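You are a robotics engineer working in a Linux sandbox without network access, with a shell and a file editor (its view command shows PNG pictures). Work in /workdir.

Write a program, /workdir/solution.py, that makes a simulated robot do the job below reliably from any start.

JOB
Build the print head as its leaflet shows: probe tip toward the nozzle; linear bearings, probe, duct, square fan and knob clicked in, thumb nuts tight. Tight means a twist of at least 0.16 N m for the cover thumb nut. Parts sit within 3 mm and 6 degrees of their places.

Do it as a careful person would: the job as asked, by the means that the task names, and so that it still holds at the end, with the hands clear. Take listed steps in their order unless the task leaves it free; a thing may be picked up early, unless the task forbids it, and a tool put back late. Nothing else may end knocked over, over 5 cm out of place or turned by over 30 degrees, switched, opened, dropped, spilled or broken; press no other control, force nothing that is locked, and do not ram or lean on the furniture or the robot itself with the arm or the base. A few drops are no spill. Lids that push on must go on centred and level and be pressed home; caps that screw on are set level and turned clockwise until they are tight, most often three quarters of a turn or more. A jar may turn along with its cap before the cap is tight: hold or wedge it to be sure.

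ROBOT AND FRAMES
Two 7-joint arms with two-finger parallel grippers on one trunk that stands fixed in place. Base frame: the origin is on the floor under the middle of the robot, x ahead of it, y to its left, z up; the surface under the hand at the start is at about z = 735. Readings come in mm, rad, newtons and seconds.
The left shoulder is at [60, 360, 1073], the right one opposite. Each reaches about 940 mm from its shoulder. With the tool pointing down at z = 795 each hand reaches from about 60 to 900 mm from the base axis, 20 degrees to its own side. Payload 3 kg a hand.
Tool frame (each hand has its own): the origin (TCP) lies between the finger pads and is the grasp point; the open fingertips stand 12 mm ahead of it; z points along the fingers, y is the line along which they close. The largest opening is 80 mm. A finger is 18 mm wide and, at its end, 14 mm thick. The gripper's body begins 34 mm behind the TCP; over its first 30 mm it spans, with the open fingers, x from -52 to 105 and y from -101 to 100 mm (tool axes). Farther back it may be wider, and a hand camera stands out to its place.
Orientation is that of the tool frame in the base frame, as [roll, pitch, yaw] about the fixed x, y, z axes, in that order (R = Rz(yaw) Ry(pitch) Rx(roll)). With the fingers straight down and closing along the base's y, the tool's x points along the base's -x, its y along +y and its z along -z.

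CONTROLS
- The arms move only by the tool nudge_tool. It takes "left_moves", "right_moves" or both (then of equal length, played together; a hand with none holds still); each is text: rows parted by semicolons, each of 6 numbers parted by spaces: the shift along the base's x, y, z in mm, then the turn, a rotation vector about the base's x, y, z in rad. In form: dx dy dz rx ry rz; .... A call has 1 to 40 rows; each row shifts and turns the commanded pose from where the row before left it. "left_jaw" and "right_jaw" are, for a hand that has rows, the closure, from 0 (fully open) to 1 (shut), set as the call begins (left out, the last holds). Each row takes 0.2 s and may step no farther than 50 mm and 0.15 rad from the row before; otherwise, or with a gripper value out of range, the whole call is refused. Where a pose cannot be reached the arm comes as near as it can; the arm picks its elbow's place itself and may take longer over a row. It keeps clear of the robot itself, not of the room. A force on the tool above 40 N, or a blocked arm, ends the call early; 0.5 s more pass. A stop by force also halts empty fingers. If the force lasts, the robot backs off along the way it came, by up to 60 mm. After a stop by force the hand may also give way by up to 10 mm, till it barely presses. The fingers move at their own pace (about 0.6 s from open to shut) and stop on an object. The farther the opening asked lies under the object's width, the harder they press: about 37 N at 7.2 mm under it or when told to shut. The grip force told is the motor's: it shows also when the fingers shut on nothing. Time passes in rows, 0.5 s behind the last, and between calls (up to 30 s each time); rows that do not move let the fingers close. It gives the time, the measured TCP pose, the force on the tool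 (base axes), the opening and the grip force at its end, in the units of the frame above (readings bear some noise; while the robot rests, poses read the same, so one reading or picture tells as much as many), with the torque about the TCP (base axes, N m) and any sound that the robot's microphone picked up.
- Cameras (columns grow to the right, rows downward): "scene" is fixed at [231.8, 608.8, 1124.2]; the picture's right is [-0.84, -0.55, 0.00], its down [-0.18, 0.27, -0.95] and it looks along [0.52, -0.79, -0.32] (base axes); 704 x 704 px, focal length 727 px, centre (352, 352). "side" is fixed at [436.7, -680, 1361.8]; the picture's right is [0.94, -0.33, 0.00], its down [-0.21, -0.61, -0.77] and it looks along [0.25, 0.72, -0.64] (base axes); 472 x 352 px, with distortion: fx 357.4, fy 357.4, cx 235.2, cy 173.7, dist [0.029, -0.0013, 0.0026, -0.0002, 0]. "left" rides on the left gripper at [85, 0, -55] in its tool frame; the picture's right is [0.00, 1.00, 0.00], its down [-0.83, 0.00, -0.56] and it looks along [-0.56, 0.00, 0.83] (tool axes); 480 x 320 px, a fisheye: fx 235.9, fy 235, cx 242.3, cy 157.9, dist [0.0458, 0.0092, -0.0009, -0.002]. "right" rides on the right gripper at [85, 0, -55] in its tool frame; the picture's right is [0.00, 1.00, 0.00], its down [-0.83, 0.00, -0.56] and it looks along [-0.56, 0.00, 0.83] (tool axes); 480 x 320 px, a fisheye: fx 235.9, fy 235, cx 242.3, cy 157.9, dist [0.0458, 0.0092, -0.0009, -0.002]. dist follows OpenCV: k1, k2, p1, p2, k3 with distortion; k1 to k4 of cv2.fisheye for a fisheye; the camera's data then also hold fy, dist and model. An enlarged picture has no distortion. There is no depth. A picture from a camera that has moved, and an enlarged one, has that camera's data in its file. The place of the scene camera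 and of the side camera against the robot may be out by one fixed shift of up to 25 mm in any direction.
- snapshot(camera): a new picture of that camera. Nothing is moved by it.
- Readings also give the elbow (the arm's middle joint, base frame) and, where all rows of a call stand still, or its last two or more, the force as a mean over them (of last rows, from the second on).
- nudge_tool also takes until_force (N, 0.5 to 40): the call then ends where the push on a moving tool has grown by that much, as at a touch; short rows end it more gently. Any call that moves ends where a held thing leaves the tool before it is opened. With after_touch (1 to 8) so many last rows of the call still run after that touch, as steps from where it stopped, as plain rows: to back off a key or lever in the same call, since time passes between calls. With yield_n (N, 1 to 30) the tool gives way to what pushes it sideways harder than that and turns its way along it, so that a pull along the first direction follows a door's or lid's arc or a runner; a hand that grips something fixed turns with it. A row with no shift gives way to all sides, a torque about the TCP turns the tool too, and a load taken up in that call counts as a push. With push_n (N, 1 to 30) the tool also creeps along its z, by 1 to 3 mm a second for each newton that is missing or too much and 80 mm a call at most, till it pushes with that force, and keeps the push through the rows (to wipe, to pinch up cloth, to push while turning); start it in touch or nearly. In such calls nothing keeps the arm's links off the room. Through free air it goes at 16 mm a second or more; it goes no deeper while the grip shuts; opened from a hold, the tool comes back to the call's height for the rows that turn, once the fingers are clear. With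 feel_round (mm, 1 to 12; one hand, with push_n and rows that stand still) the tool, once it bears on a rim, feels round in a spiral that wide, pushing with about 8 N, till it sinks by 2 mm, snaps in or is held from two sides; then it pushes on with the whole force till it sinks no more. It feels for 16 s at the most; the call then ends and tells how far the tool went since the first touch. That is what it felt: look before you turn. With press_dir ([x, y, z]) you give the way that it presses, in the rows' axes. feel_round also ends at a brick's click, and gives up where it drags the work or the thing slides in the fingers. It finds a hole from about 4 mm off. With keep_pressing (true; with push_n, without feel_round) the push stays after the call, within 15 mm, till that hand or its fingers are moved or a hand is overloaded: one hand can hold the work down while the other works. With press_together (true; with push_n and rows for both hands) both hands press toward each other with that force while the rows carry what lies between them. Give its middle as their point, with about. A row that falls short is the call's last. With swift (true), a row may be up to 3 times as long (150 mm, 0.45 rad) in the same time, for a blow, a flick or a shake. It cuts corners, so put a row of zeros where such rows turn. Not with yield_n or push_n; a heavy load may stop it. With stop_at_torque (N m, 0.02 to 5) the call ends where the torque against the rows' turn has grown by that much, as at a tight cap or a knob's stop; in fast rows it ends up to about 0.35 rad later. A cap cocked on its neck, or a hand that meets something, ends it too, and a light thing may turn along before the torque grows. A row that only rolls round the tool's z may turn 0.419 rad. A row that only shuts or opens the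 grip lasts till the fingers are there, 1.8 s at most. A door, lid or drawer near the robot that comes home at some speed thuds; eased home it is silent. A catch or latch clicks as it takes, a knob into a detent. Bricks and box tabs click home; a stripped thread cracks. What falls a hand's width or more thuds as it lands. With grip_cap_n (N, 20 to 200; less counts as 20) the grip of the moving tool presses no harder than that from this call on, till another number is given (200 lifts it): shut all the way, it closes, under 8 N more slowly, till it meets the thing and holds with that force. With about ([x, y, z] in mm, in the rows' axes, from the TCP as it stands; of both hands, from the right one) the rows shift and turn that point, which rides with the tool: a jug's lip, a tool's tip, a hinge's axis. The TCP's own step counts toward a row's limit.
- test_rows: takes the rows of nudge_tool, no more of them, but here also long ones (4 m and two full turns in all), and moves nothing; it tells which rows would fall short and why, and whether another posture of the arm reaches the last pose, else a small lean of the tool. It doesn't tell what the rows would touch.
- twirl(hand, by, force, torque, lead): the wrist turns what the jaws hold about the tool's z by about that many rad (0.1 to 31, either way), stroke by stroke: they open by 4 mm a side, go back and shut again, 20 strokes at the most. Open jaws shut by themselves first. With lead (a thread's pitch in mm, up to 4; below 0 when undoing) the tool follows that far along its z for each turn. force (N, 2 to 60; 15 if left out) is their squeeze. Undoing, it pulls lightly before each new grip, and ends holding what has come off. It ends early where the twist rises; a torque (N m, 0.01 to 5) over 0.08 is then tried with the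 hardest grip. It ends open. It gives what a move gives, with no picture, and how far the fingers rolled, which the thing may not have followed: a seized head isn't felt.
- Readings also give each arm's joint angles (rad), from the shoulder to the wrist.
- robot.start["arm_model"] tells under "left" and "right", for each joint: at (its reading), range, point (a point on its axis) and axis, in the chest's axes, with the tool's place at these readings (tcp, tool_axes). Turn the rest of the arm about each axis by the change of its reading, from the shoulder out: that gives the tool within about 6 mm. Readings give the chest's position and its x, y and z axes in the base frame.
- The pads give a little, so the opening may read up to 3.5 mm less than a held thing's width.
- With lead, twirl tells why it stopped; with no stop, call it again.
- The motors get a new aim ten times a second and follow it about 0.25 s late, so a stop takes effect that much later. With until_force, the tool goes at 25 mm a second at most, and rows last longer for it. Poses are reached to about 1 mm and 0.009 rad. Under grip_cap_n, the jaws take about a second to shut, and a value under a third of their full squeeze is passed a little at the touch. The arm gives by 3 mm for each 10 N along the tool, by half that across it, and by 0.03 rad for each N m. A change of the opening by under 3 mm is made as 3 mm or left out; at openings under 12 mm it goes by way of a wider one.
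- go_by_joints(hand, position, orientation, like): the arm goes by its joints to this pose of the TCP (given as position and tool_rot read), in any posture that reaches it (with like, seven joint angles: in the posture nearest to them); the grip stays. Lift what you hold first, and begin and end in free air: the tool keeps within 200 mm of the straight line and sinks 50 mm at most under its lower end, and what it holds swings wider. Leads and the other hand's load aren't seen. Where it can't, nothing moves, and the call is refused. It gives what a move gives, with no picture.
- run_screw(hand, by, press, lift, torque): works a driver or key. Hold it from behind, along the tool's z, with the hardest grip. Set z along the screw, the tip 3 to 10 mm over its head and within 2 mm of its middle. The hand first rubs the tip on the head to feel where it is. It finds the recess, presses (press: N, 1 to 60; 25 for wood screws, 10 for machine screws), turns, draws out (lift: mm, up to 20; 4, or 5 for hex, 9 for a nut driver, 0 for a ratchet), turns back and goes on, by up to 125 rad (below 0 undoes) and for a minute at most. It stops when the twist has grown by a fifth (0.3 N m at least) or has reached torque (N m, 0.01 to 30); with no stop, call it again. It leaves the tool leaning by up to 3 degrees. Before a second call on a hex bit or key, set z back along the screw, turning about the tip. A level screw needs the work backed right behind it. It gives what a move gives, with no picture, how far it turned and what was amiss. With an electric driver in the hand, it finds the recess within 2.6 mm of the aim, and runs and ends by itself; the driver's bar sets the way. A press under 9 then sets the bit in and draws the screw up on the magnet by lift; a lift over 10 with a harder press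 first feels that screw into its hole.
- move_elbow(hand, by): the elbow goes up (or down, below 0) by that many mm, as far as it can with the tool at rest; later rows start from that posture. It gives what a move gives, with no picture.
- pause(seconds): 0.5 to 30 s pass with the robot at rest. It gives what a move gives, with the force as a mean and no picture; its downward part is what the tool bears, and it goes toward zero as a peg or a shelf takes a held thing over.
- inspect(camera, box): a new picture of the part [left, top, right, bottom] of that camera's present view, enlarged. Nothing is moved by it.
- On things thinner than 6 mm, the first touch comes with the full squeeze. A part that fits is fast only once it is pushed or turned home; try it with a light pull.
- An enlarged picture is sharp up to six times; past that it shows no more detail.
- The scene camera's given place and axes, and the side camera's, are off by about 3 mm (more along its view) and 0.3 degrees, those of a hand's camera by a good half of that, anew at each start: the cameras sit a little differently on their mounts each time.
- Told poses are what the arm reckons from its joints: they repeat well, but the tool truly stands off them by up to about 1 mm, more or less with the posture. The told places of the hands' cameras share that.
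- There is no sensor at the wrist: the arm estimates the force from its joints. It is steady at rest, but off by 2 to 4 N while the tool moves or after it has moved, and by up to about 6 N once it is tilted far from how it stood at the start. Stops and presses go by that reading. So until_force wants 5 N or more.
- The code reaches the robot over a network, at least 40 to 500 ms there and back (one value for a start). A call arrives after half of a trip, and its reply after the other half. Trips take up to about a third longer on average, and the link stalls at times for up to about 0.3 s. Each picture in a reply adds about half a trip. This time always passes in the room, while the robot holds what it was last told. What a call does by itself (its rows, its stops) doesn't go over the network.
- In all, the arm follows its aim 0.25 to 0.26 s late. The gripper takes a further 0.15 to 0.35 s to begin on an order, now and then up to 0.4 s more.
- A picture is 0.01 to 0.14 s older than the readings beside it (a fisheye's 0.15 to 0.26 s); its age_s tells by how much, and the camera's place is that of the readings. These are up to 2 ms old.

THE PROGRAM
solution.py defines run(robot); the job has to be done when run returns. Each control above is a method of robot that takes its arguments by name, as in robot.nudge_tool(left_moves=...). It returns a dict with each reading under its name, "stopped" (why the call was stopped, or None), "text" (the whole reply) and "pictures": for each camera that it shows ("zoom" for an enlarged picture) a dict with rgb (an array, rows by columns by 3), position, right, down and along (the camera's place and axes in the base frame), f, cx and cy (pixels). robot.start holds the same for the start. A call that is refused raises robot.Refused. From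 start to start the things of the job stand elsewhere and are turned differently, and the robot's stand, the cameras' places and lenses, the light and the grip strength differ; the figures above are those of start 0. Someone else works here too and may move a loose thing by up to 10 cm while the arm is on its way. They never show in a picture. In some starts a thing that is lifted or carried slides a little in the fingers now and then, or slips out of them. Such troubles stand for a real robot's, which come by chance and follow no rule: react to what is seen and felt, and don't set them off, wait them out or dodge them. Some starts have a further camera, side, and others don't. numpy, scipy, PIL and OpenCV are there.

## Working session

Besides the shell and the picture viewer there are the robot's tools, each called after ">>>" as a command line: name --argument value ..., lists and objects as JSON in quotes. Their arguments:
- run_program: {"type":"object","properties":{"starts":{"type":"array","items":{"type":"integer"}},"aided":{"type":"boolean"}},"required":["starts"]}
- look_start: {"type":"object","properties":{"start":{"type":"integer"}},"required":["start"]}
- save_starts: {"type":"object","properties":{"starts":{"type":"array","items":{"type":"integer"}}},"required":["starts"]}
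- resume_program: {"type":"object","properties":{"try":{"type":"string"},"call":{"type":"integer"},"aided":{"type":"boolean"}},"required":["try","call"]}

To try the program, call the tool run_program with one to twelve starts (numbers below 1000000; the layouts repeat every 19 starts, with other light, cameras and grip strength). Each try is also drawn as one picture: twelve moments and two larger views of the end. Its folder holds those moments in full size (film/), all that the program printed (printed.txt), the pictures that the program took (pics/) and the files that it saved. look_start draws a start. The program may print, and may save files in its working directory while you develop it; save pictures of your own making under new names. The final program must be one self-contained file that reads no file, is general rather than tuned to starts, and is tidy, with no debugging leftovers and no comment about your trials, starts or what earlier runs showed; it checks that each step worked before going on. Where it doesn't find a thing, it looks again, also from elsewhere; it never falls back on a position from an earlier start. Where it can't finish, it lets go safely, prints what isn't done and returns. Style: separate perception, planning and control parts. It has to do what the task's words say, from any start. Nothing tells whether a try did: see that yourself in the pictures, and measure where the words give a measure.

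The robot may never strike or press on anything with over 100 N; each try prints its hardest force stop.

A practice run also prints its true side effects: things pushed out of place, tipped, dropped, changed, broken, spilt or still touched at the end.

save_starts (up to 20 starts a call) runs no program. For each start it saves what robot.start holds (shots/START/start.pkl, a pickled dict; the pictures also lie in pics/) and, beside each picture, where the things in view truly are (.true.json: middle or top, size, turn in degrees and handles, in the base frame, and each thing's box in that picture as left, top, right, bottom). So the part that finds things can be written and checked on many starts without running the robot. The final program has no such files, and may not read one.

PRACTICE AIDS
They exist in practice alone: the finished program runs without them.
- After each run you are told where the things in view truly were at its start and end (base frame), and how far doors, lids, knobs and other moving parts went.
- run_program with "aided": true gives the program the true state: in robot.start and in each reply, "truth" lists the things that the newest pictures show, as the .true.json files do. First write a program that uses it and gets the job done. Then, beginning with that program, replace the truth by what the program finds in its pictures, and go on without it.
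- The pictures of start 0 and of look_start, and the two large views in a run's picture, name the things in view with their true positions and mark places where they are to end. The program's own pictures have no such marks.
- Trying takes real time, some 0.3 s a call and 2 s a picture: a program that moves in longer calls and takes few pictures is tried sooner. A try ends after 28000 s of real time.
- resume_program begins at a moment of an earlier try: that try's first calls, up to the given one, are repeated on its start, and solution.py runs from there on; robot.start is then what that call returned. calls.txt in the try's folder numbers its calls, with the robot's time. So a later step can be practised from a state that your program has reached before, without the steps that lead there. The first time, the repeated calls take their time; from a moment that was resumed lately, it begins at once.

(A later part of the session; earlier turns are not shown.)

>>> run_program --starts '[14,0,4]'

```text
start 14: the program ran to its end; ended at 342 s after 225 calls; force stops 0; side effects: none; picture: runs/022_start14/film.png
truly, at the start (base frame, mm): head carriage middle [553.0, -1.0, 767.0], turned 85.0 degrees; extruder motor middle [515.0, 274.0, 763.0], turned -41.0 degrees; extruder body middle [621.0, 179.0, 744.0], turned 11.0 degrees; drive gear middle [347.0, 142.0, 742.0], turned 32.0 degrees; idler wheel middle [480.0, 154.0, 740.0], turned 11.0 degrees; extruder cover middle [377.0, 248.0, 738.0], turned 119.0 degrees; hot end middle [641.0, -149.0, 743.0], turned -20.0 degrees; round blower middle [563.0, -296.0, 742.0], turned 146.0 degrees; cover thumb nut middle [532.0, 123.0, 741.0], turned -81.0 degrees; cover thumb nut middle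 [435.0, -142.0, 741.0], turned -179.0 degrees; feed knob middle [494.0, -128.0, 740.0], turned -161.0 degrees; square fan middle [414.0, 97.0, 740.0], turned -163.0 degrees; air duct middle [424.0, -28.0, 746.0], turned -126.0 degrees; bed probe middle [683.0, -270.0, 741.0], turned -43.0 degrees; linear bearing middle [402.0, 26.0, 742.0], turned -70.0 degrees; linear bearing middle [497.0, -172.0, 742.0], turned 16.0 degrees
truly, at the end (base frame, mm): head carriage middle [555.0, 0.0, 767.0], turned 85.0 degrees; extruder motor middle [515.0, 274.0, 763.0], turned -41.0 degrees; extruder body middle [621.0, 179.0, 744.0], turned 11.0 degrees; drive gear middle [347.0, 142.0, 742.0], turned 32.0 degrees; idler wheel middle [480.0, 154.0, 740.0], turned 11.0 degrees; extruder cover middle [377.0, 248.0, 738.0], turned 119.0 degrees; hot end middle [641.0, -149.0, 743.0], turned -20.0 degrees; round blower middle [589.0, 31.0, 748.0], turned 85.0 degrees; cover thumb nut middle [532.0, 123.0, 741.0], turned -81.0 degrees; cover thumb nut middle [435.0, -142.0, 741.0], turned -179.0 degrees; feed knob middle [494.0, -128.0, 740.0], turned -161.0 degrees; square fan middle [414.0, 97.0, 740.0], turned -163.0 degrees; air duct middle [622.0, 6.0, 753.0], turned 85.0 degrees; bed probe middle [586.0, -55.0, 755.0], turned 85.0 degrees; linear bearing middle [489.0, -32.0, 748.0], turned 85.0 degrees; linear bearing middle [494.0, 27.0, 748.0], turned -95.0 degrees
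95 Trying again: the bearing is not where it was seen
108 Trying again: the left hand stopped in row 13 (left hand): the held thing left the tool; the commanded pose is now the measured one
139 Trying again: the right hand fell short
209 Trying again: there is no way to move the hot end
211 Trying again: there is no way to move the hot end
213 Trying again: there is no way to move the hot end
215 Trying again: there is no way to move the hot end
217 Trying again: there is no way to move the hot end
219 Trying again: there is no way to move the hot end
221 Trying again: there is no way to move the hot end
223 Gave up: there is no way to move the hot end
225 Not mounted: hot end, motor, extruder body, idler wheel, drive gear, cover, thumb nut, thumb nut, knob, square fan
real 382 cpu 54

start 0: the program ran to its end; ended at 173 s after 109 calls; force stops 0; side effects: none; picture: runs/022_start0/film.png
truly, at the start (base frame, mm): head carriage middle [772.0, -65.0, 767.0], turned -89.0 degrees; extruder motor middle [667.0, 136.0, 763.0], turned -132.0 degrees; extruder body middle [540.0, 48.0, 744.0], turned 159.0 degrees; drive gear middle [651.0, 78.0, 742.0], turned 97.0 degrees; idler wheel middle [573.0, 120.0, 740.0], turned 176.0 degrees; extruder cover middle [802.0, 244.0, 738.0], turned 32.0 degrees; hot end middle [536.0, -344.0, 743.0], turned -14.0 degrees; round blower middle [720.0, -280.0, 742.0], turned 45.0 degrees; cover thumb nut middle [651.0, -151.0, 741.0], turned 43.0 degrees; cover thumb nut middle [647.0, 243.0, 741.0], turned 88.0 degrees; feed knob middle [732.0, 81.0, 740.0], turned 45.0 degrees; square fan middle [716.0, -190.0, 740.0], turned 3.0 degrees; air duct middle [623.0, -67.0, 746.0], turned -85.0 degrees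; bed probe middle [614.0, -318.0, 741.0], turned 33.0 degrees; linear bearing middle [625.0, -2.0, 742.0], turned -132.0 degrees; linear bearing middle [501.0, -62.0, 742.0], turned -1.0 degrees
truly, at the end (base frame, mm): head carriage middle [773.0, -65.0, 767.0], turned -89.0 degrees; extruder motor middle [667.0, 136.0, 763.0], turned -132.0 degrees; extruder body middle [540.0, 48.0, 744.0], turned 159.0 degrees; drive gear middle [651.0, 78.0, 742.0], turned 97.0 degrees; idler wheel middle [573.0, 120.0, 740.0], turned 176.0 degrees; extruder cover middle [802.0, 244.0, 738.0], turned 32.0 degrees; hot end middle [536.0, -344.0, 743.0], turned -14.0 degrees; round blower middle [720.0, -280.0, 742.0], turned 45.0 degrees; cover thumb nut middle [651.0, -151.0, 741.0], turned 43.0 degrees; cover thumb nut middle [647.0, 243.0, 741.0], turned 88.0 degrees; feed knob middle [732.0, 81.0, 740.0], turned 45.0 degrees; square fan middle [716.0, -190.0, 740.0], turned 3.0 degrees; air duct middle [623.0, -67.0, 746.0], turned -85.0 degrees; bed probe middle [736.0, -15.0, 755.0], turned -89.0 degrees; linear bearing middle [625.0, -2.0, 742.0], turned -132.0 degrees; linear bearing middle [501.0, -62.0, 742.0], turned -1.0 degrees
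93 Trying again: there is no way to move the bearing
95 Trying again: there is no way to move the bearing
97 Trying again: there is no way to move the bearing
99 Trying again: there is no way to move the bearing
101 Trying again: there is no way to move the bearing
103 Trying again: there is no way to move the bearing
105 Trying again: there is no way to move the bearing
107 Gave up: there is no way to move the bearing
109 Not mounted: bearing, bearing, duct, blower, hot end, motor, extruder body, idler wheel, drive gear, cover, thumb nut, thumb nut, knob, square fan
real 186 cpu 46

start 4: the program ran to its end; ended at 577 s after 318 calls; force stops 0; side effects: none; picture: runs/022_start4/film.png
truly, at the start (base frame, mm): head carriage middle [484.0, -4.0, 767.0], turned -93.0 degrees; extruder motor middle [507.0, 171.0, 763.0], turned 69.0 degrees; extruder body middle [516.0, 261.0, 744.0], turned 164.0 degrees; drive gear middle [561.0, 123.0, 742.0], turned 178.0 degrees; idler wheel middle [354.0, 19.0, 740.0], turned 5.0 degrees; extruder cover middle [378.0, 221.0, 738.0], turned -46.0 degrees; hot end middle [622.0, -9.0, 743.0], turned 104.0 degrees; round blower middle [583.0, -195.0, 742.0], turned 97.0 degrees; cover thumb nut middle [607.0, 188.0, 741.0], turned 125.0 degrees; cover thumb nut middle [603.0, 77.0, 741.0], turned 120.0 degrees; feed knob middle [362.0, -314.0, 740.0], turned 47.0 degrees; square fan middle [504.0, -288.0, 740.0], turned 157.0 degrees; air duct middle [444.0, -146.0, 746.0], turned -62.0 degrees; bed probe middle [341.0, -84.0, 741.0], turned -109.0 degrees; linear bearing middle [298.0, -254.0, 742.0], turned -5.0 degrees; linear bearing middle [303.0, 30.0, 742.0], turned -54.0 degrees
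truly, at the end (base frame, mm): head carriage middle [488.0, -6.0, 767.0], turned -93.0 degrees; extruder motor middle [510.0, 1.0, 769.0], turned 87.0 degrees; extruder body middle [510.0, 0.0, 774.0], turned -93.0 degrees; drive gear middle [510.0, 0.0, 774.0], turned 155.0 degrees; idler wheel middle [511.0, 17.0, 776.0], turned 93.0 degrees; extruder cover middle [378.0, 221.0, 738.0], turned -46.0 degrees; hot end middle [456.0, 12.0, 773.0], turned -93.0 degrees; round blower middle [455.0, -39.0, 748.0], turned -93.0 degrees; cover thumb nut middle [607.0, 188.0, 741.0], turned 125.0 degrees; cover thumb nut middle [603.0, 77.0, 741.0], turned 120.0 degrees; feed knob middle [362.0, -314.0, 740.0], turned 47.0 degrees; square fan middle [504.0, -288.0, 740.0], turned 157.0 degrees; air duct middle [421.0, -15.0, 753.0], turned -93.0 degrees; bed probe middle [455.0, 47.0, 755.0], turned -93.0 degrees; linear bearing middle [553.0, 29.0, 748.0], turned 87.0 degrees; linear bearing middle [550.0, -31.0, 748.0], turned -93.0 degrees
302 Trying again: there is no way to move the cover
304 Trying again: there is no way to move the cover
306 Trying again: there is no way to move the cover
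308 Trying again: there is no way to move the cover
310 Trying again: there is no way to move the cover
312 Trying again: there is no way to move the cover
314 Trying again: there is no way to move the cover
316 Gave up: there is no way to move the cover
318 Not mounted: cover, thumb nut, thumb nut, knob, square fan
real 614 cpu 56
```

```bash
cd /workdir && wc -l src/*.py dev/*.py && ls runs | tail -8
```

```text
   218 src/10_geometry.py
   229 src/20_kit.py
   270 src/30_view.py
   153 src/32_find.py
    62 src/34_bench.py
    76 src/40_reach.py
   206 src/42_plan.py
   137 src/50_arm.py
   131 src/55_hands.py
   363 src/60_build.py
    60 dev/base.py
    41 dev/common.py
    11 dev/f1.py
    18 dev/f2.py
    18 dev/f3.py
  1845 dev/lib.py
    16 dev/mont.py
    21 dev/ortho.py
     9 dev/ov.py
    51 dev/pfit.py
    53 dev/pmodels.py
    15 dev/t1.py
     6 dev/t10.py
    23 dev/t11.py
     5 dev/t2.py
    15 dev/t3.py
    14 dev/t4.py
    23 dev/t5.py
     9 dev/t6.py
    16 dev/t7.py
    10 dev/t8.py
    21 dev/t9.py
    92 dev/x_log.py
    18 dev/x_move.py
     6 dev/x_nut.py
    25 dev/x_survey.py
   100 dev/x_try1.py
  4386 total
017_start14
018_start14
019_start14
020_start7
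021_start7
022_start0
022_start14
022_start4
```

```bash
cd /workdir && cat src/10_geometry.py src/20_kit.py
```

```text
"""Builds the spare print head as its leaflet shows.

The file has five parts: geometry, the kit's shapes and seats, perception, planning and control.
Lengths are in mm, angles in rad, forces in N. A pose is a 4 x 4 matrix.
"""
import itertools
from contextlib import suppress
from dataclasses import dataclass, field
from functools import cached_property, lru_cache

import cv2
import numpy as np
from scipy.spatial import ConvexHull, Delaunay, cKDTree
from scipy.spatial.transform import Rotation

# =====================================================================================
# Geometry
# =====================================================================================

UP = np.array([0.0, 0.0, 1.0])


def pose(position=(0, 0, 0), turn=(0, 0, 0)):
    """A pose from a position and a rotation vector or matrix."""
    turn = np.asarray(turn, float)
    T = np.eye(4)
    T[:3, :3] = turn if turn.ndim == 2 else cv2.Rodrigues(turn)[0]
    T[:3, 3] = position
    return T


def level_pose(x=0.0, y=0.0, z=0.0, yaw=0.0):
    return pose((x, y, z), (0, 0, yaw))


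def shifted(T, shift):
    return pose(shift) @ T


def inverse(T):
    return pose(-T[:3, :3].T @ T[:3, 3], T[:3, :3].T)


def apply(T, points):
    return np.asarray(points, float) @ T[:3, :3].T + T[:3, 3]


def yaw_of(T):
    return np.arctan2(T[1, 0], T[0, 0])


def tilt_of(T):
    return np.arccos(np.clip(T[2, 2], -1, 1))


def turn_between(A, B):
    """The rotation vector, in the outer frame, that turns pose A into pose B."""
    return Rotation.from_matrix(B[:3, :3] @ A[:3, :3].T).as_rotvec()


def gap_between(A, B):
    return np.linalg.norm(B[:3, 3] - A[:3, 3])


def angle_between(A, B):
    return np.linalg.norm(turn_between(A, B))


def blend(A, B, share):
    return pose((A + share * (B - A))[:3, 3], share * turn_between(A, B)) @ pose(turn=A[:3, :3])


def wrap(angle, period=2 * np.pi):
    return (angle + period / 2) % period - period / 2


def unit(v):
    return v / (np.linalg.norm(v, axis=-1, keepdims=True) + 1e-12)


def circle(radius, x=0.0, y=0.0, sides=32):
    a = np.arange(sides) * 2 * np.pi / sides
    radius *= 2 / (1 + np.cos(np.pi / sides))
    return np.c_[x + radius * np.cos(a), y + radius * np.sin(a)]


def rectangle(width, depth, x=0.0, y=0.0, corner=0.0, steps=5):
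    """A rectangle's outline; its corners are rounded, or with steps=1 cut off."""
    points = []
    for k, (sx, sy) in enumerate(((1, 1), (-1, 1), (-1, -1), (1, -1))):
        for a in (k + np.linspace(0, 1, steps + 1 if corner else 1)) * np.pi / 2:
            points.append((x + sx * (width / 2 - corner) + corner * np.cos(a),
                           y + sy * (depth / 2 - corner) + corner * np.sin(a)))
    return np.array(points)


def lay(outline, level, axis=2):
    """Lays a flat outline into the plane at `level` across the given axis."""
    return np.insert(np.asarray(outline, float), axis, level, axis=1)


def prism(outline, low, high, axis=2):
    return np.r_[lay(outline, low, axis), lay(outline, high, axis)]


def mark(outline, level, axis=2, facing=1):
    """A closed line drawn on a flat face, such as the rim of a hole."""
    line = lay(outline, level, axis)
    return line, np.tile(np.eye(3)[axis] * facing, (len(line), 1))


def band(outline, level, axis):
    """A closed line drawn round a rod."""
    line = lay(outline, level, axis)
    return line, unit(line + np.roll(line, -1, 0) - 2 * line.mean(0))


class Shape:
    """A rigid thing made of coloured convex solids, with lines marked on its faces."""

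    CREASE = np.cos(np.radians(35))

    def __init__(self, solids, marks=(), spacing=0.8):
        self.solids = solids
        self.palette = sorted({colour for _, colour in solids})
        self.corners = np.concatenate([points for points, _ in solids])
        self.low, self.high = self.corners.min(0), self.corners.max(0)
        self.middle = (self.low + self.high) / 2
        self.radius = np.linalg.norm(self.corners - self.middle, axis=1).max()
        hulls = [ConvexHull(points) for points, _ in solids]
        self.planes = [np.unique(hull.equations.round(7), axis=0) for hull in hulls]
        self.balls = [(h.points.mean(0), np.linalg.norm(h.points - h.points.mean(0), axis=1).max()) for h in hulls]
        self._sample_edges(hulls, marks, spacing)
        self._sample_faces(hulls, [colour for _, colour in solids], 2.5 * spacing)

    def _sample_edges(self, hulls, marks, spacing):
        segments = [(line, np.roll(line, -1, 0), normals, normals) for line, normals in marks]
        for hull in hulls:
            normals = hull.equations[:, :3]
            face, corner = np.nonzero(hull.neighbors > np.arange(len(normals))[:, None])
            other = hull.neighbors[face, corner]
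            bent = np.sum(normals[face] * normals[other], 1) < 0.9999
            face, corner, other = face[bent], corner[bent], other[bent]
            ends = [hull.points[hull.simplices[face, (corner + k) % 3]] for k in (1, 2)]
            segments.append((*ends, normals[face], normals[other]))
        a, b, one, two = (np.concatenate(column) for column in zip(*segments))
        length = np.linalg.norm(b - a, axis=1)
        count = np.maximum(1, (length / spacing + 0.37).astype(int))
        k = np.repeat(np.arange(len(a)), count)
        share = (np.arange(len(k)) - np.repeat(np.cumsum(count) - count, count) + 0.5) / count[k]
        points = a[k] + (b - a)[k] * share[:, None]
        bare = ~(self.contains(points + 0.2 * one[k] - 0.1 * two[k]) | self.contains(points + 0.2 * two[k] - 0.1 * one[k]))
        k = k[bare]
        self.edge_points, self.edge_tangents = points[bare], unit(b - a)[k]
        self.edge_normals = one[k], two[k]
        agreement = np.sum(one[k] * two[k], 1)
        self.edge_drawn = (agreement < self.CREASE) | (agreement > 0.99999)

    def _sample_faces(self, hulls, colours, spacing):
        triangles = np.concatenate([hull.points[hull.simplices] for hull in hulls])
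        normals = np.concatenate([hull.equations[:, :3] for hull in hulls])
        colours = np.repeat(colours, [len(hull.simplices) for hull in hulls])
        sides = triangles[:, 1:] - triangles[:, :1]
        area = np.cumsum(np.linalg.norm(np.cross(sides[:, 0], sides[:, 1]), axis=1) / 2)
        k = np.searchsorted(area, np.arange(spacing ** 2 / 2, area[-1], spacing ** 2))
        shares = np.outer(np.arange(1, len(k) + 1), (0.7548777, 0.5698403)) % 1
        shares = np.where(shares.sum(1, keepdims=True) > 1, 1 - shares, shares)
        points = triangles[k, 0] + np.einsum('ni,nij->nj', shares, sides[k])
        bare = ~self.contains(points + 0.1 * normals[k])
        self.face_points, self.face_normals, self.face_colours = points[bare], normals[k][bare], colours[k][bare]

    def clearance(self, points):
        """About how far each point is from the shape; below 0 inside it."""
        return np.min([(points @ planes[:, :3].T + planes[:, 3]).max(1) for planes in self.planes], axis=0)

    def contains(self, points):
        return self.clearance(points) < 0

    def hides(self, points, eye, margin=-0.08):
        """Which points the shape, grown by `margin`, hides from the eye."""
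        hidden = np.zeros(len(points), bool)
        rays = unit(eye - points)
        for planes, (centre, radius) in zip(self.planes, self.balls):
            offset = centre - points
            ahead = np.einsum('ij,ij->i', offset, rays)
            reach = radius + 2 * max(margin, 0)
            near = ~hidden & (ahead > -reach) & (np.einsum('ij,ij->i', offset, offset) - ahead ** 2 < reach ** 2)
            if near.any():
                rate = rays[near] @ planes[:, :3].T + 1e-12
                cut = (margin - planes[:, 3] - points[near] @ planes[:, :3].T) / rate
                hidden[near] = np.where(rate < 0, cut, 0).max(1) < np.where(rate > 0, cut, 1e9).min(1)
        return hidden

    def visible_edges(self, eye, most=None):
        """Points on the edges that show from the eye, and the edges' directions."""
        rays = unit(eye - self.edge_points)
        one, two = (np.einsum('ij,ij->i', normals, rays) for normals in self.edge_normals)
        k = np.flatnonzero(((one > 0) != (two > 0)) | (self.edge_drawn & (np.minimum(one, two) > 0.1)))
        k = thin_out(k, most)
        k = k[~self.hides(self.edge_points[k], eye)]
        return self.edge_points[k], self.edge_tangents[k]

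    def visible_faces(self, eye, most=None):
        """Points on the faces that show from the eye, by colour."""
        facing = np.einsum('ij,ij->i', self.face_normals, unit(eye - self.face_points)) > 0.3
        faces = {colour: thin_out(self.face_points[facing & (self.face_colours == colour)], most) for colour in self.palette}
        return {colour: points[~self.hides(points, eye)] for colour, points in faces.items()}


def joined(things):
    """One shape made of (shape, pose) pairs."""
    return Shape([(apply(T, points), colour) for shape, T in things for points, colour in shape.solids], spacing=1.5)


def thin_out(items, most):
    return items if most is None or len(items) <= most else items[np.linspace(0, len(items) - 1, most).astype(int)]


# =====================================================================================
# The kit and the hand: shapes, seats and grips
# =====================================================================================
# Each part's frame has its origin in the plane on which the part lies, with z up.


def post(radius, low, high, x=0.0, y=0.0, sides=24):
    return prism(circle(radius, x, y, sides), low, high)


def peg(radius, low, high, x=0.0, y=0.0, chamfer=0.6):
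    return np.r_[post(radius, low, high - chamfer, x, y, 20), lay(circle(radius - chamfer, x, y, 20), high)]


def block(width, depth, low, high, x=0.0, y=0.0, corner=0.0, steps=5):
    return prism(rectangle(width, depth, x, y, corner, steps), low, high)


def rim(radius, level, x=0.0, y=0.0):
    return mark(circle(radius, x, y, 20 if radius < 4 else 40), level)


def wall_pair(gap, length, top, x, y, axis):
    """Two facing walls along the given axis, with a lead-in at the top."""
    across, along = (x, y) if axis == 1 else (y, x)
    section = ((0, 5.9), (2.7, 5.9), (2.7, top), (1.2, top), (0, top - 1.5))
    return [prism([(across + side * (gap / 2 + u), z) for u, z in section], along - length / 2, along + length / 2, axis)
            for side in (-1, 1)]


def pocket(width, depth, top, x, y):
    return wall_pair(width, depth + 5.4, top, x, y, 1) + wall_pair(depth, width + 0.01, top, x, y, 0)


def square_of(half, x=0.0, y=0.0):
    return [(x + a * half, y + b * half) for a in (-1, 1) for b in (-1, 1)]


def carriage_shape():
    teal = [block(128, 152, 0, 5.9, corner=7.1)]
    teal += pocket(24.6, 15.6, 11.9, -38, 63) + pocket(24.6, 15.6, 11.9, 22, 63) + pocket(43.2, 43.2, 14.9, -8, 22)
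    teal += pocket(23, 27, 33, -16, -20) + [block(23, 27, 5.9, 29.9, -16, -20)]
    teal += wall_pair(12.6, 17.2, 21.9, -51, -36, 1) + [block(12.6, 17.2, 5.9, 13.8, -51, -36)]
    teal += [peg(2, 5.9, 17.4, 14.5, -10.4), peg(2, 5.9, 17.4, 55, -48), peg(2.9, 5.9, 14.2, 21, -66)]
    for x, y in square_of(16, -16, -20):
        teal += [post(2.7, 5.9, 46.5, x, y, 16), peg(1.5, 46.5, 51.5, x, y)]
    teal += [post(5, 5.9, 29.5, x, 22) for x in (-50, 34)]
    studs = [peg(2.4, 29.5, 63.9, x, 22) for x in (-50, 34)]
    return Shape([(s, 'teal') for s in teal] + [(s, 'metal') for s in studs], spacing=1.2)


def probe_shape():
    outline, end = circle(6, 0, 6), circle(5, 0, 6)
    return Shape([(np.r_[prism(outline, -14, 21, 1), lay(end, 22, 1)], 'metal'),
                  (np.r_[prism(outline, -21, -14, 1), lay(end, -22, 1)], 'orange')], [band(outline, -14, 1)])


def bearing_shape():
    outline = circle(7.5, 0, 7.5)
    marks = [band(outline, x, 0) for x in (-8.8, -7.7, 7.7, 8.8)]
    marks += [mark(circle(6.3, 0, 7.5), 12 * side, 0, side) for side in (-1, 1)]
    return Shape([(np.r_[prism(outline, -11.4, 11.4, 0), prism(circle(6.9, 0, 7.5), -12, 12, 0)], 'metal')], marks)


def duct_shape():
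    spout = np.r_[lay(rectangle(16, 15, 0, 7.5), -10.99, 0), lay(rectangle(10.2, 10.4, 2, 17.8), -26.9, 0)]
    return Shape([(block(22, 16, 0, 15, corner=1.5, steps=3), 'purple'), (spout, 'purple')], [rim(4, 15)])


def blower_shape():
    lugs = ((21, -18), (-19.5, 19.6))
    solids = [post(23, 0, 14.7, sides=48), block(19.8, 26.6, 0, 14.8, -13, -13.7)] + [post(5, 0, 14.7, *p) for p in lugs]
    return Shape([(s, 'black') for s in solids], [rim(14.9, 14.7), rim(7, 14.7)] + [rim(3.2, 14.7, *p) for p in lugs])


def hot_end_shape():
    metal = [block(21.9, 1.6, 0, 15.9, 0, y) for y in np.linspace(-12.2, 12.2, 8)]
    metal += [block(14, 25, 1.5, 14.5), prism(circle(2, 0, 8, 12), -20, -13, 1)]
    nozzle = np.r_[prism(circle(3, 0, 8, 12), -35, -31, 1), [[0, -39, 8]]]
    return Shape([(s, 'metal') for s in metal] + [(block(19.6, 11.9, 1.2, 14.8, 0, -26, 1.5, 3), 'blue'), (nozzle, 'metal')])


def motor_shape():
    solids = [(block(41.8, 41.8, 0, 6, corner=3, steps=1), 'metal'), (block(41.7, 41.7, 6, 18, corner=5, steps=1), 'black'),
              (block(41.8, 41.8, 18, 23.9, corner=3, steps=1), 'metal'), (post(10.7, 23.9, 25.8, sides=32), 'metal'),
              (peg(2.5, 25.8, 57), 'metal')]
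    sides = rectangle(41.9, 41.9, corner=4, steps=1)
    return Shape(solids, [rim(1.55, 23.9, *p) for p in square_of(15.5)] + [band(sides, z, 2) for z in (6, 18)])


def body_shape():
    solids = [(block(100, 38, 0, 6.5, corner=5.2), 'orange'), (peg(2.4, 6.5, 16.8, -17), 'metal'),
              (post(1.79, 16.7, 17, -17), 'plain')]
    solids += [(post(6, 6.5, 17.6, x), 'orange') for x in (-42, 42)]
    return Shape(solids, [rim(12.3, 6.5), rim(2.8, 17.6, -42), rim(2.8, 17.6, 42)])


def ring_shape(radius, height, colour, rims):
    solid = np.r_[post(radius, 0.6, height - 0.6, sides=32), post(radius - 0.6, 0, height, sides=32)]
    return Shape([(solid, colour)], [rim(r, height) for r in rims], spacing=0.6)


def cover_shape():
    return Shape([(block(100, 32, 0, 7, corner=5.2), 'white')], [rim(4.05, 7), rim(3.7, 7, -42), rim(3.7, 7, 42)])


def nut_shape():
    return Shape([(post(11.1, 4.6, 12.9, sides=48), 'red'), (post(7, 0, 4.6), 'red')], [rim(4.55, 13), rim(2.8, 13)], 0.6)


def knob_shape():
    cap = np.r_[post(8, 7.2, 9.2, sides=32), lay(circle(7.2), 10)]
    return Shape([(post(11.8, 0.3, 7.2, sides=48), 'yellow'), (cap, 'yellow')], spacing=0.6)


def fan_shape():
    return Shape([(block(41, 41, 0, 10, corner=3.1), 'black')], [rim(17.9, 10), rim(6, 10)] + [rim(2.5, 10, *p) for p in square_of(16)])


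@lru_cache(maxsize=None)
def hand_shape(opening):
    """The gripper in its tool frame: fingers, palm, the box on its back and the wrist."""
    solids = []
    for side in (-1, 1):
        def section(width, inner, outer, z):
            return lay(rectangle(width, outer - inner, 0, side * (opening + inner + outer) / 2), z)
        solids += [np.r_[section(12, 0, 14.5, 12), section(18, 0, 14.5, 9), section(18, 0, 15, -6)],
                   np.r_[section(18, 6, 15, -6), section(21, 11, 26.5, -23), section(21, 11, 26.5, -35)]]
    solids.append(np.concatenate([lay(rectangle(x, y), z) for x, y, z in
                                  ((34, 194, -34), (42, 206, -42), (64, 206, -95), (44, 206, -126))]))
    solids += [block(26, 36, -86, -44, -40), post(65, -260, -100, sides=12)]
    return Shape([(s, 'white') for s in solids], spacing=20)


def pads_shape(opening):
    """The two faces of each finger pad that the hand's camera sees, in the tool frame."""
    faces = []
    for side in (-1, 1):
        faces += [block(0.02, 9.4, -5.15, 9.7, 9, side * (opening + 9.4) / 2), block(18, 8.1, -5.15, -5.13, 0, side * (opening + 8.1) / 2)]
    return Shape([(s, 'black') for s in faces], spacing=0.6)


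@dataclass(frozen=True)
class Grip:
    """A way to hold a part, in the part's frame."""
    x: float
    y: float
    closing: float      # the direction along which the fingers close
    width: float
    tips: float         # the fingertips' height over the part's base
    cost: float = 0.0


@dataclass(eq=False)
class Kind:
    """One kind of part."""
    name: str
    shape: Shape
    cue: str            # the colour by which it is first spotted
    turns: int          # how many turned poses look and fit alike; 0 for a round part
    grips: list
    axis: tuple = None  # for a part that lies like a rod

    def yaws(self, step):
        return np.arange(0, 2 * np.pi / self.turns, step) if self.turns else [0.0]

    @cached_property
    def twins(self):
        """The turns that change nothing."""
        return [level_pose(yaw=yaw) for yaw in np.linspace(0, 2 * np.pi, self.turns or 36, endpoint=False)]

    def like(self, T, other):
        """Of the poses that look like T, the one that is turned least from the other."""
        yaw = yaw_of(inverse(T) @ other)
        return T @ level_pose(yaw=yaw - wrap(yaw, 2 * np.pi / self.turns) if self.turns else yaw)


@dataclass(eq=False)
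class Seat:
    """Where a part belongs, in the carriage's frame."""
    kind: Kind
    place: tuple
    entry: float        # how far over its seat the part is clear of what it goes on or in
    fixing: str = 'rests'
    slide: float = 0.0  # the last stretch, which it has to go without being held

    @property
    def pose(self):
        return pose(self.place)


TABLE_Z = 735.0
ALONG_X, ALONG_Y = 0.0, np.pi / 2
HAND_CAMERA = Shape([(block(40, 32, -88, -48, 91), 'black')], spacing=20)

CARRIAGE = Kind('carriage', carriage_shape(), 'teal', 1, [Grip(-16, -20, ALONG_X, 28.4, 23), Grip(-16, -20, ALONG_Y, 32.4, 23)])
PROBE = Kind('probe', probe_shape(), 'orange', 1, [Grip(0, -20, ALONG_X, 12, 1.5), Grip(0, 0, ALONG_Y, 44, 1.5, 1)], (0, 1, 0))
BEARING = Kind('bearing', bearing_shape(), 'metal', 2, [Grip(0, 0, ALONG_X, 24, 7.5), Grip(0, 0, ALONG_Y, 15, 1.5, 1)], (1, 0, 0))
DUCT = Kind('duct', duct_shape(), 'purple', 1, [Grip(-8, 1.5, ALONG_X, 38, 4), Grip(0, 0, ALONG_Y, 16, 5, 0.5)])
BLOWER = Kind('blower', blower_shape(), 'black', 1, [Grip(-15, -1.2, ALONG_Y, 51.6, 8.5)])
HOT_END = Kind('hot end', hot_end_shape(), 'blue', 1, [Grip(0, 0, ALONG_X, 22, 6.5)])
MOTOR = Kind('motor', motor_shape(), 'metal', 4, [Grip(0, 0, ALONG_Y, 5, 39), Grip(0, 0, ALONG_X, 42, 14, 1)])
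BODY = Kind('extruder body', body_shape(), 'orange', 1, [Grip(24, 0, ALONG_Y, 38, 1)])
IDLER = Kind('idler wheel', ring_shape(8, 10, 'metal', (6.15, 4.7, 3.25)), 'metal', 0, [Grip(0, 0, ALONG_Y, 16, 1.5)])
GEAR = Kind('drive gear', ring_shape(6.95, 14, 'yellow', (3.3,)), 'yellow', 0, [Grip(0, 0, ALONG_Y, 14, 6)])
COVER = Kind('cover', cover_shape(), 'white', 2, [Grip(-8, 0, ALONG_Y, 32, 1)])
NUT = Kind('thumb nut', nut_shape(), 'red', 0, [Grip(0, 0, ALONG_Y, 22, 2.5)])
KNOB = Kind('knob', knob_shape(), 'yellow', 0, [Grip(0, 0, ALONG_Y, 24, 1)])
FAN = Kind('square fan', fan_shape(), 'black', 4, [Grip(0, 0, ALONG_X, 41, 1.5)])
KINDS = (PROBE, BEARING, DUCT, BLOWER, HOT_END, MOTOR, BODY, IDLER, GEAR, COVER, NUT, KNOB, FAN)

# The leaflet's steps, in its order.
SEATS = (Seat(PROBE, (-51, -36, 13.9), 8, 'clicks', slide=2),
         Seat(BEARING, (-38, 63, 5.9), 6, 'clicks'),
         Seat(BEARING, (22, 63, 5.9), 6, 'clicks'),
         Seat(DUCT, (21, -66, 5.9), 8.3, 'clicks'),
         Seat(BLOWER, (34, -30, 5.9), 11.5, slide=7.5),
         Seat(HOT_END, (-16, -20, 29.9), 3.1),
         Seat(MOTOR, (-8, 22, 5.9), 9),
         Seat(BODY, (-8, 22, 29.9), 34),
         Seat(IDLER, (-25, 22, 36.4), 10.5),
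         Seat(GEAR, (-8, 22, 31.8), 31),
         Seat(COVER, (-8, 22, 47.5), 16.5),
         Seat(NUT, (-50, 22, 54.5), 9.5, 'screws'),
         Seat(NUT, (34, 22, 54.5), 9.5, 'screws'),
         Seat(KNOB, (-8, 22, 56), 7, 'clicks'),
         Seat(FAN, (-16, -20, 46.5), 5, 'clicks'))
```

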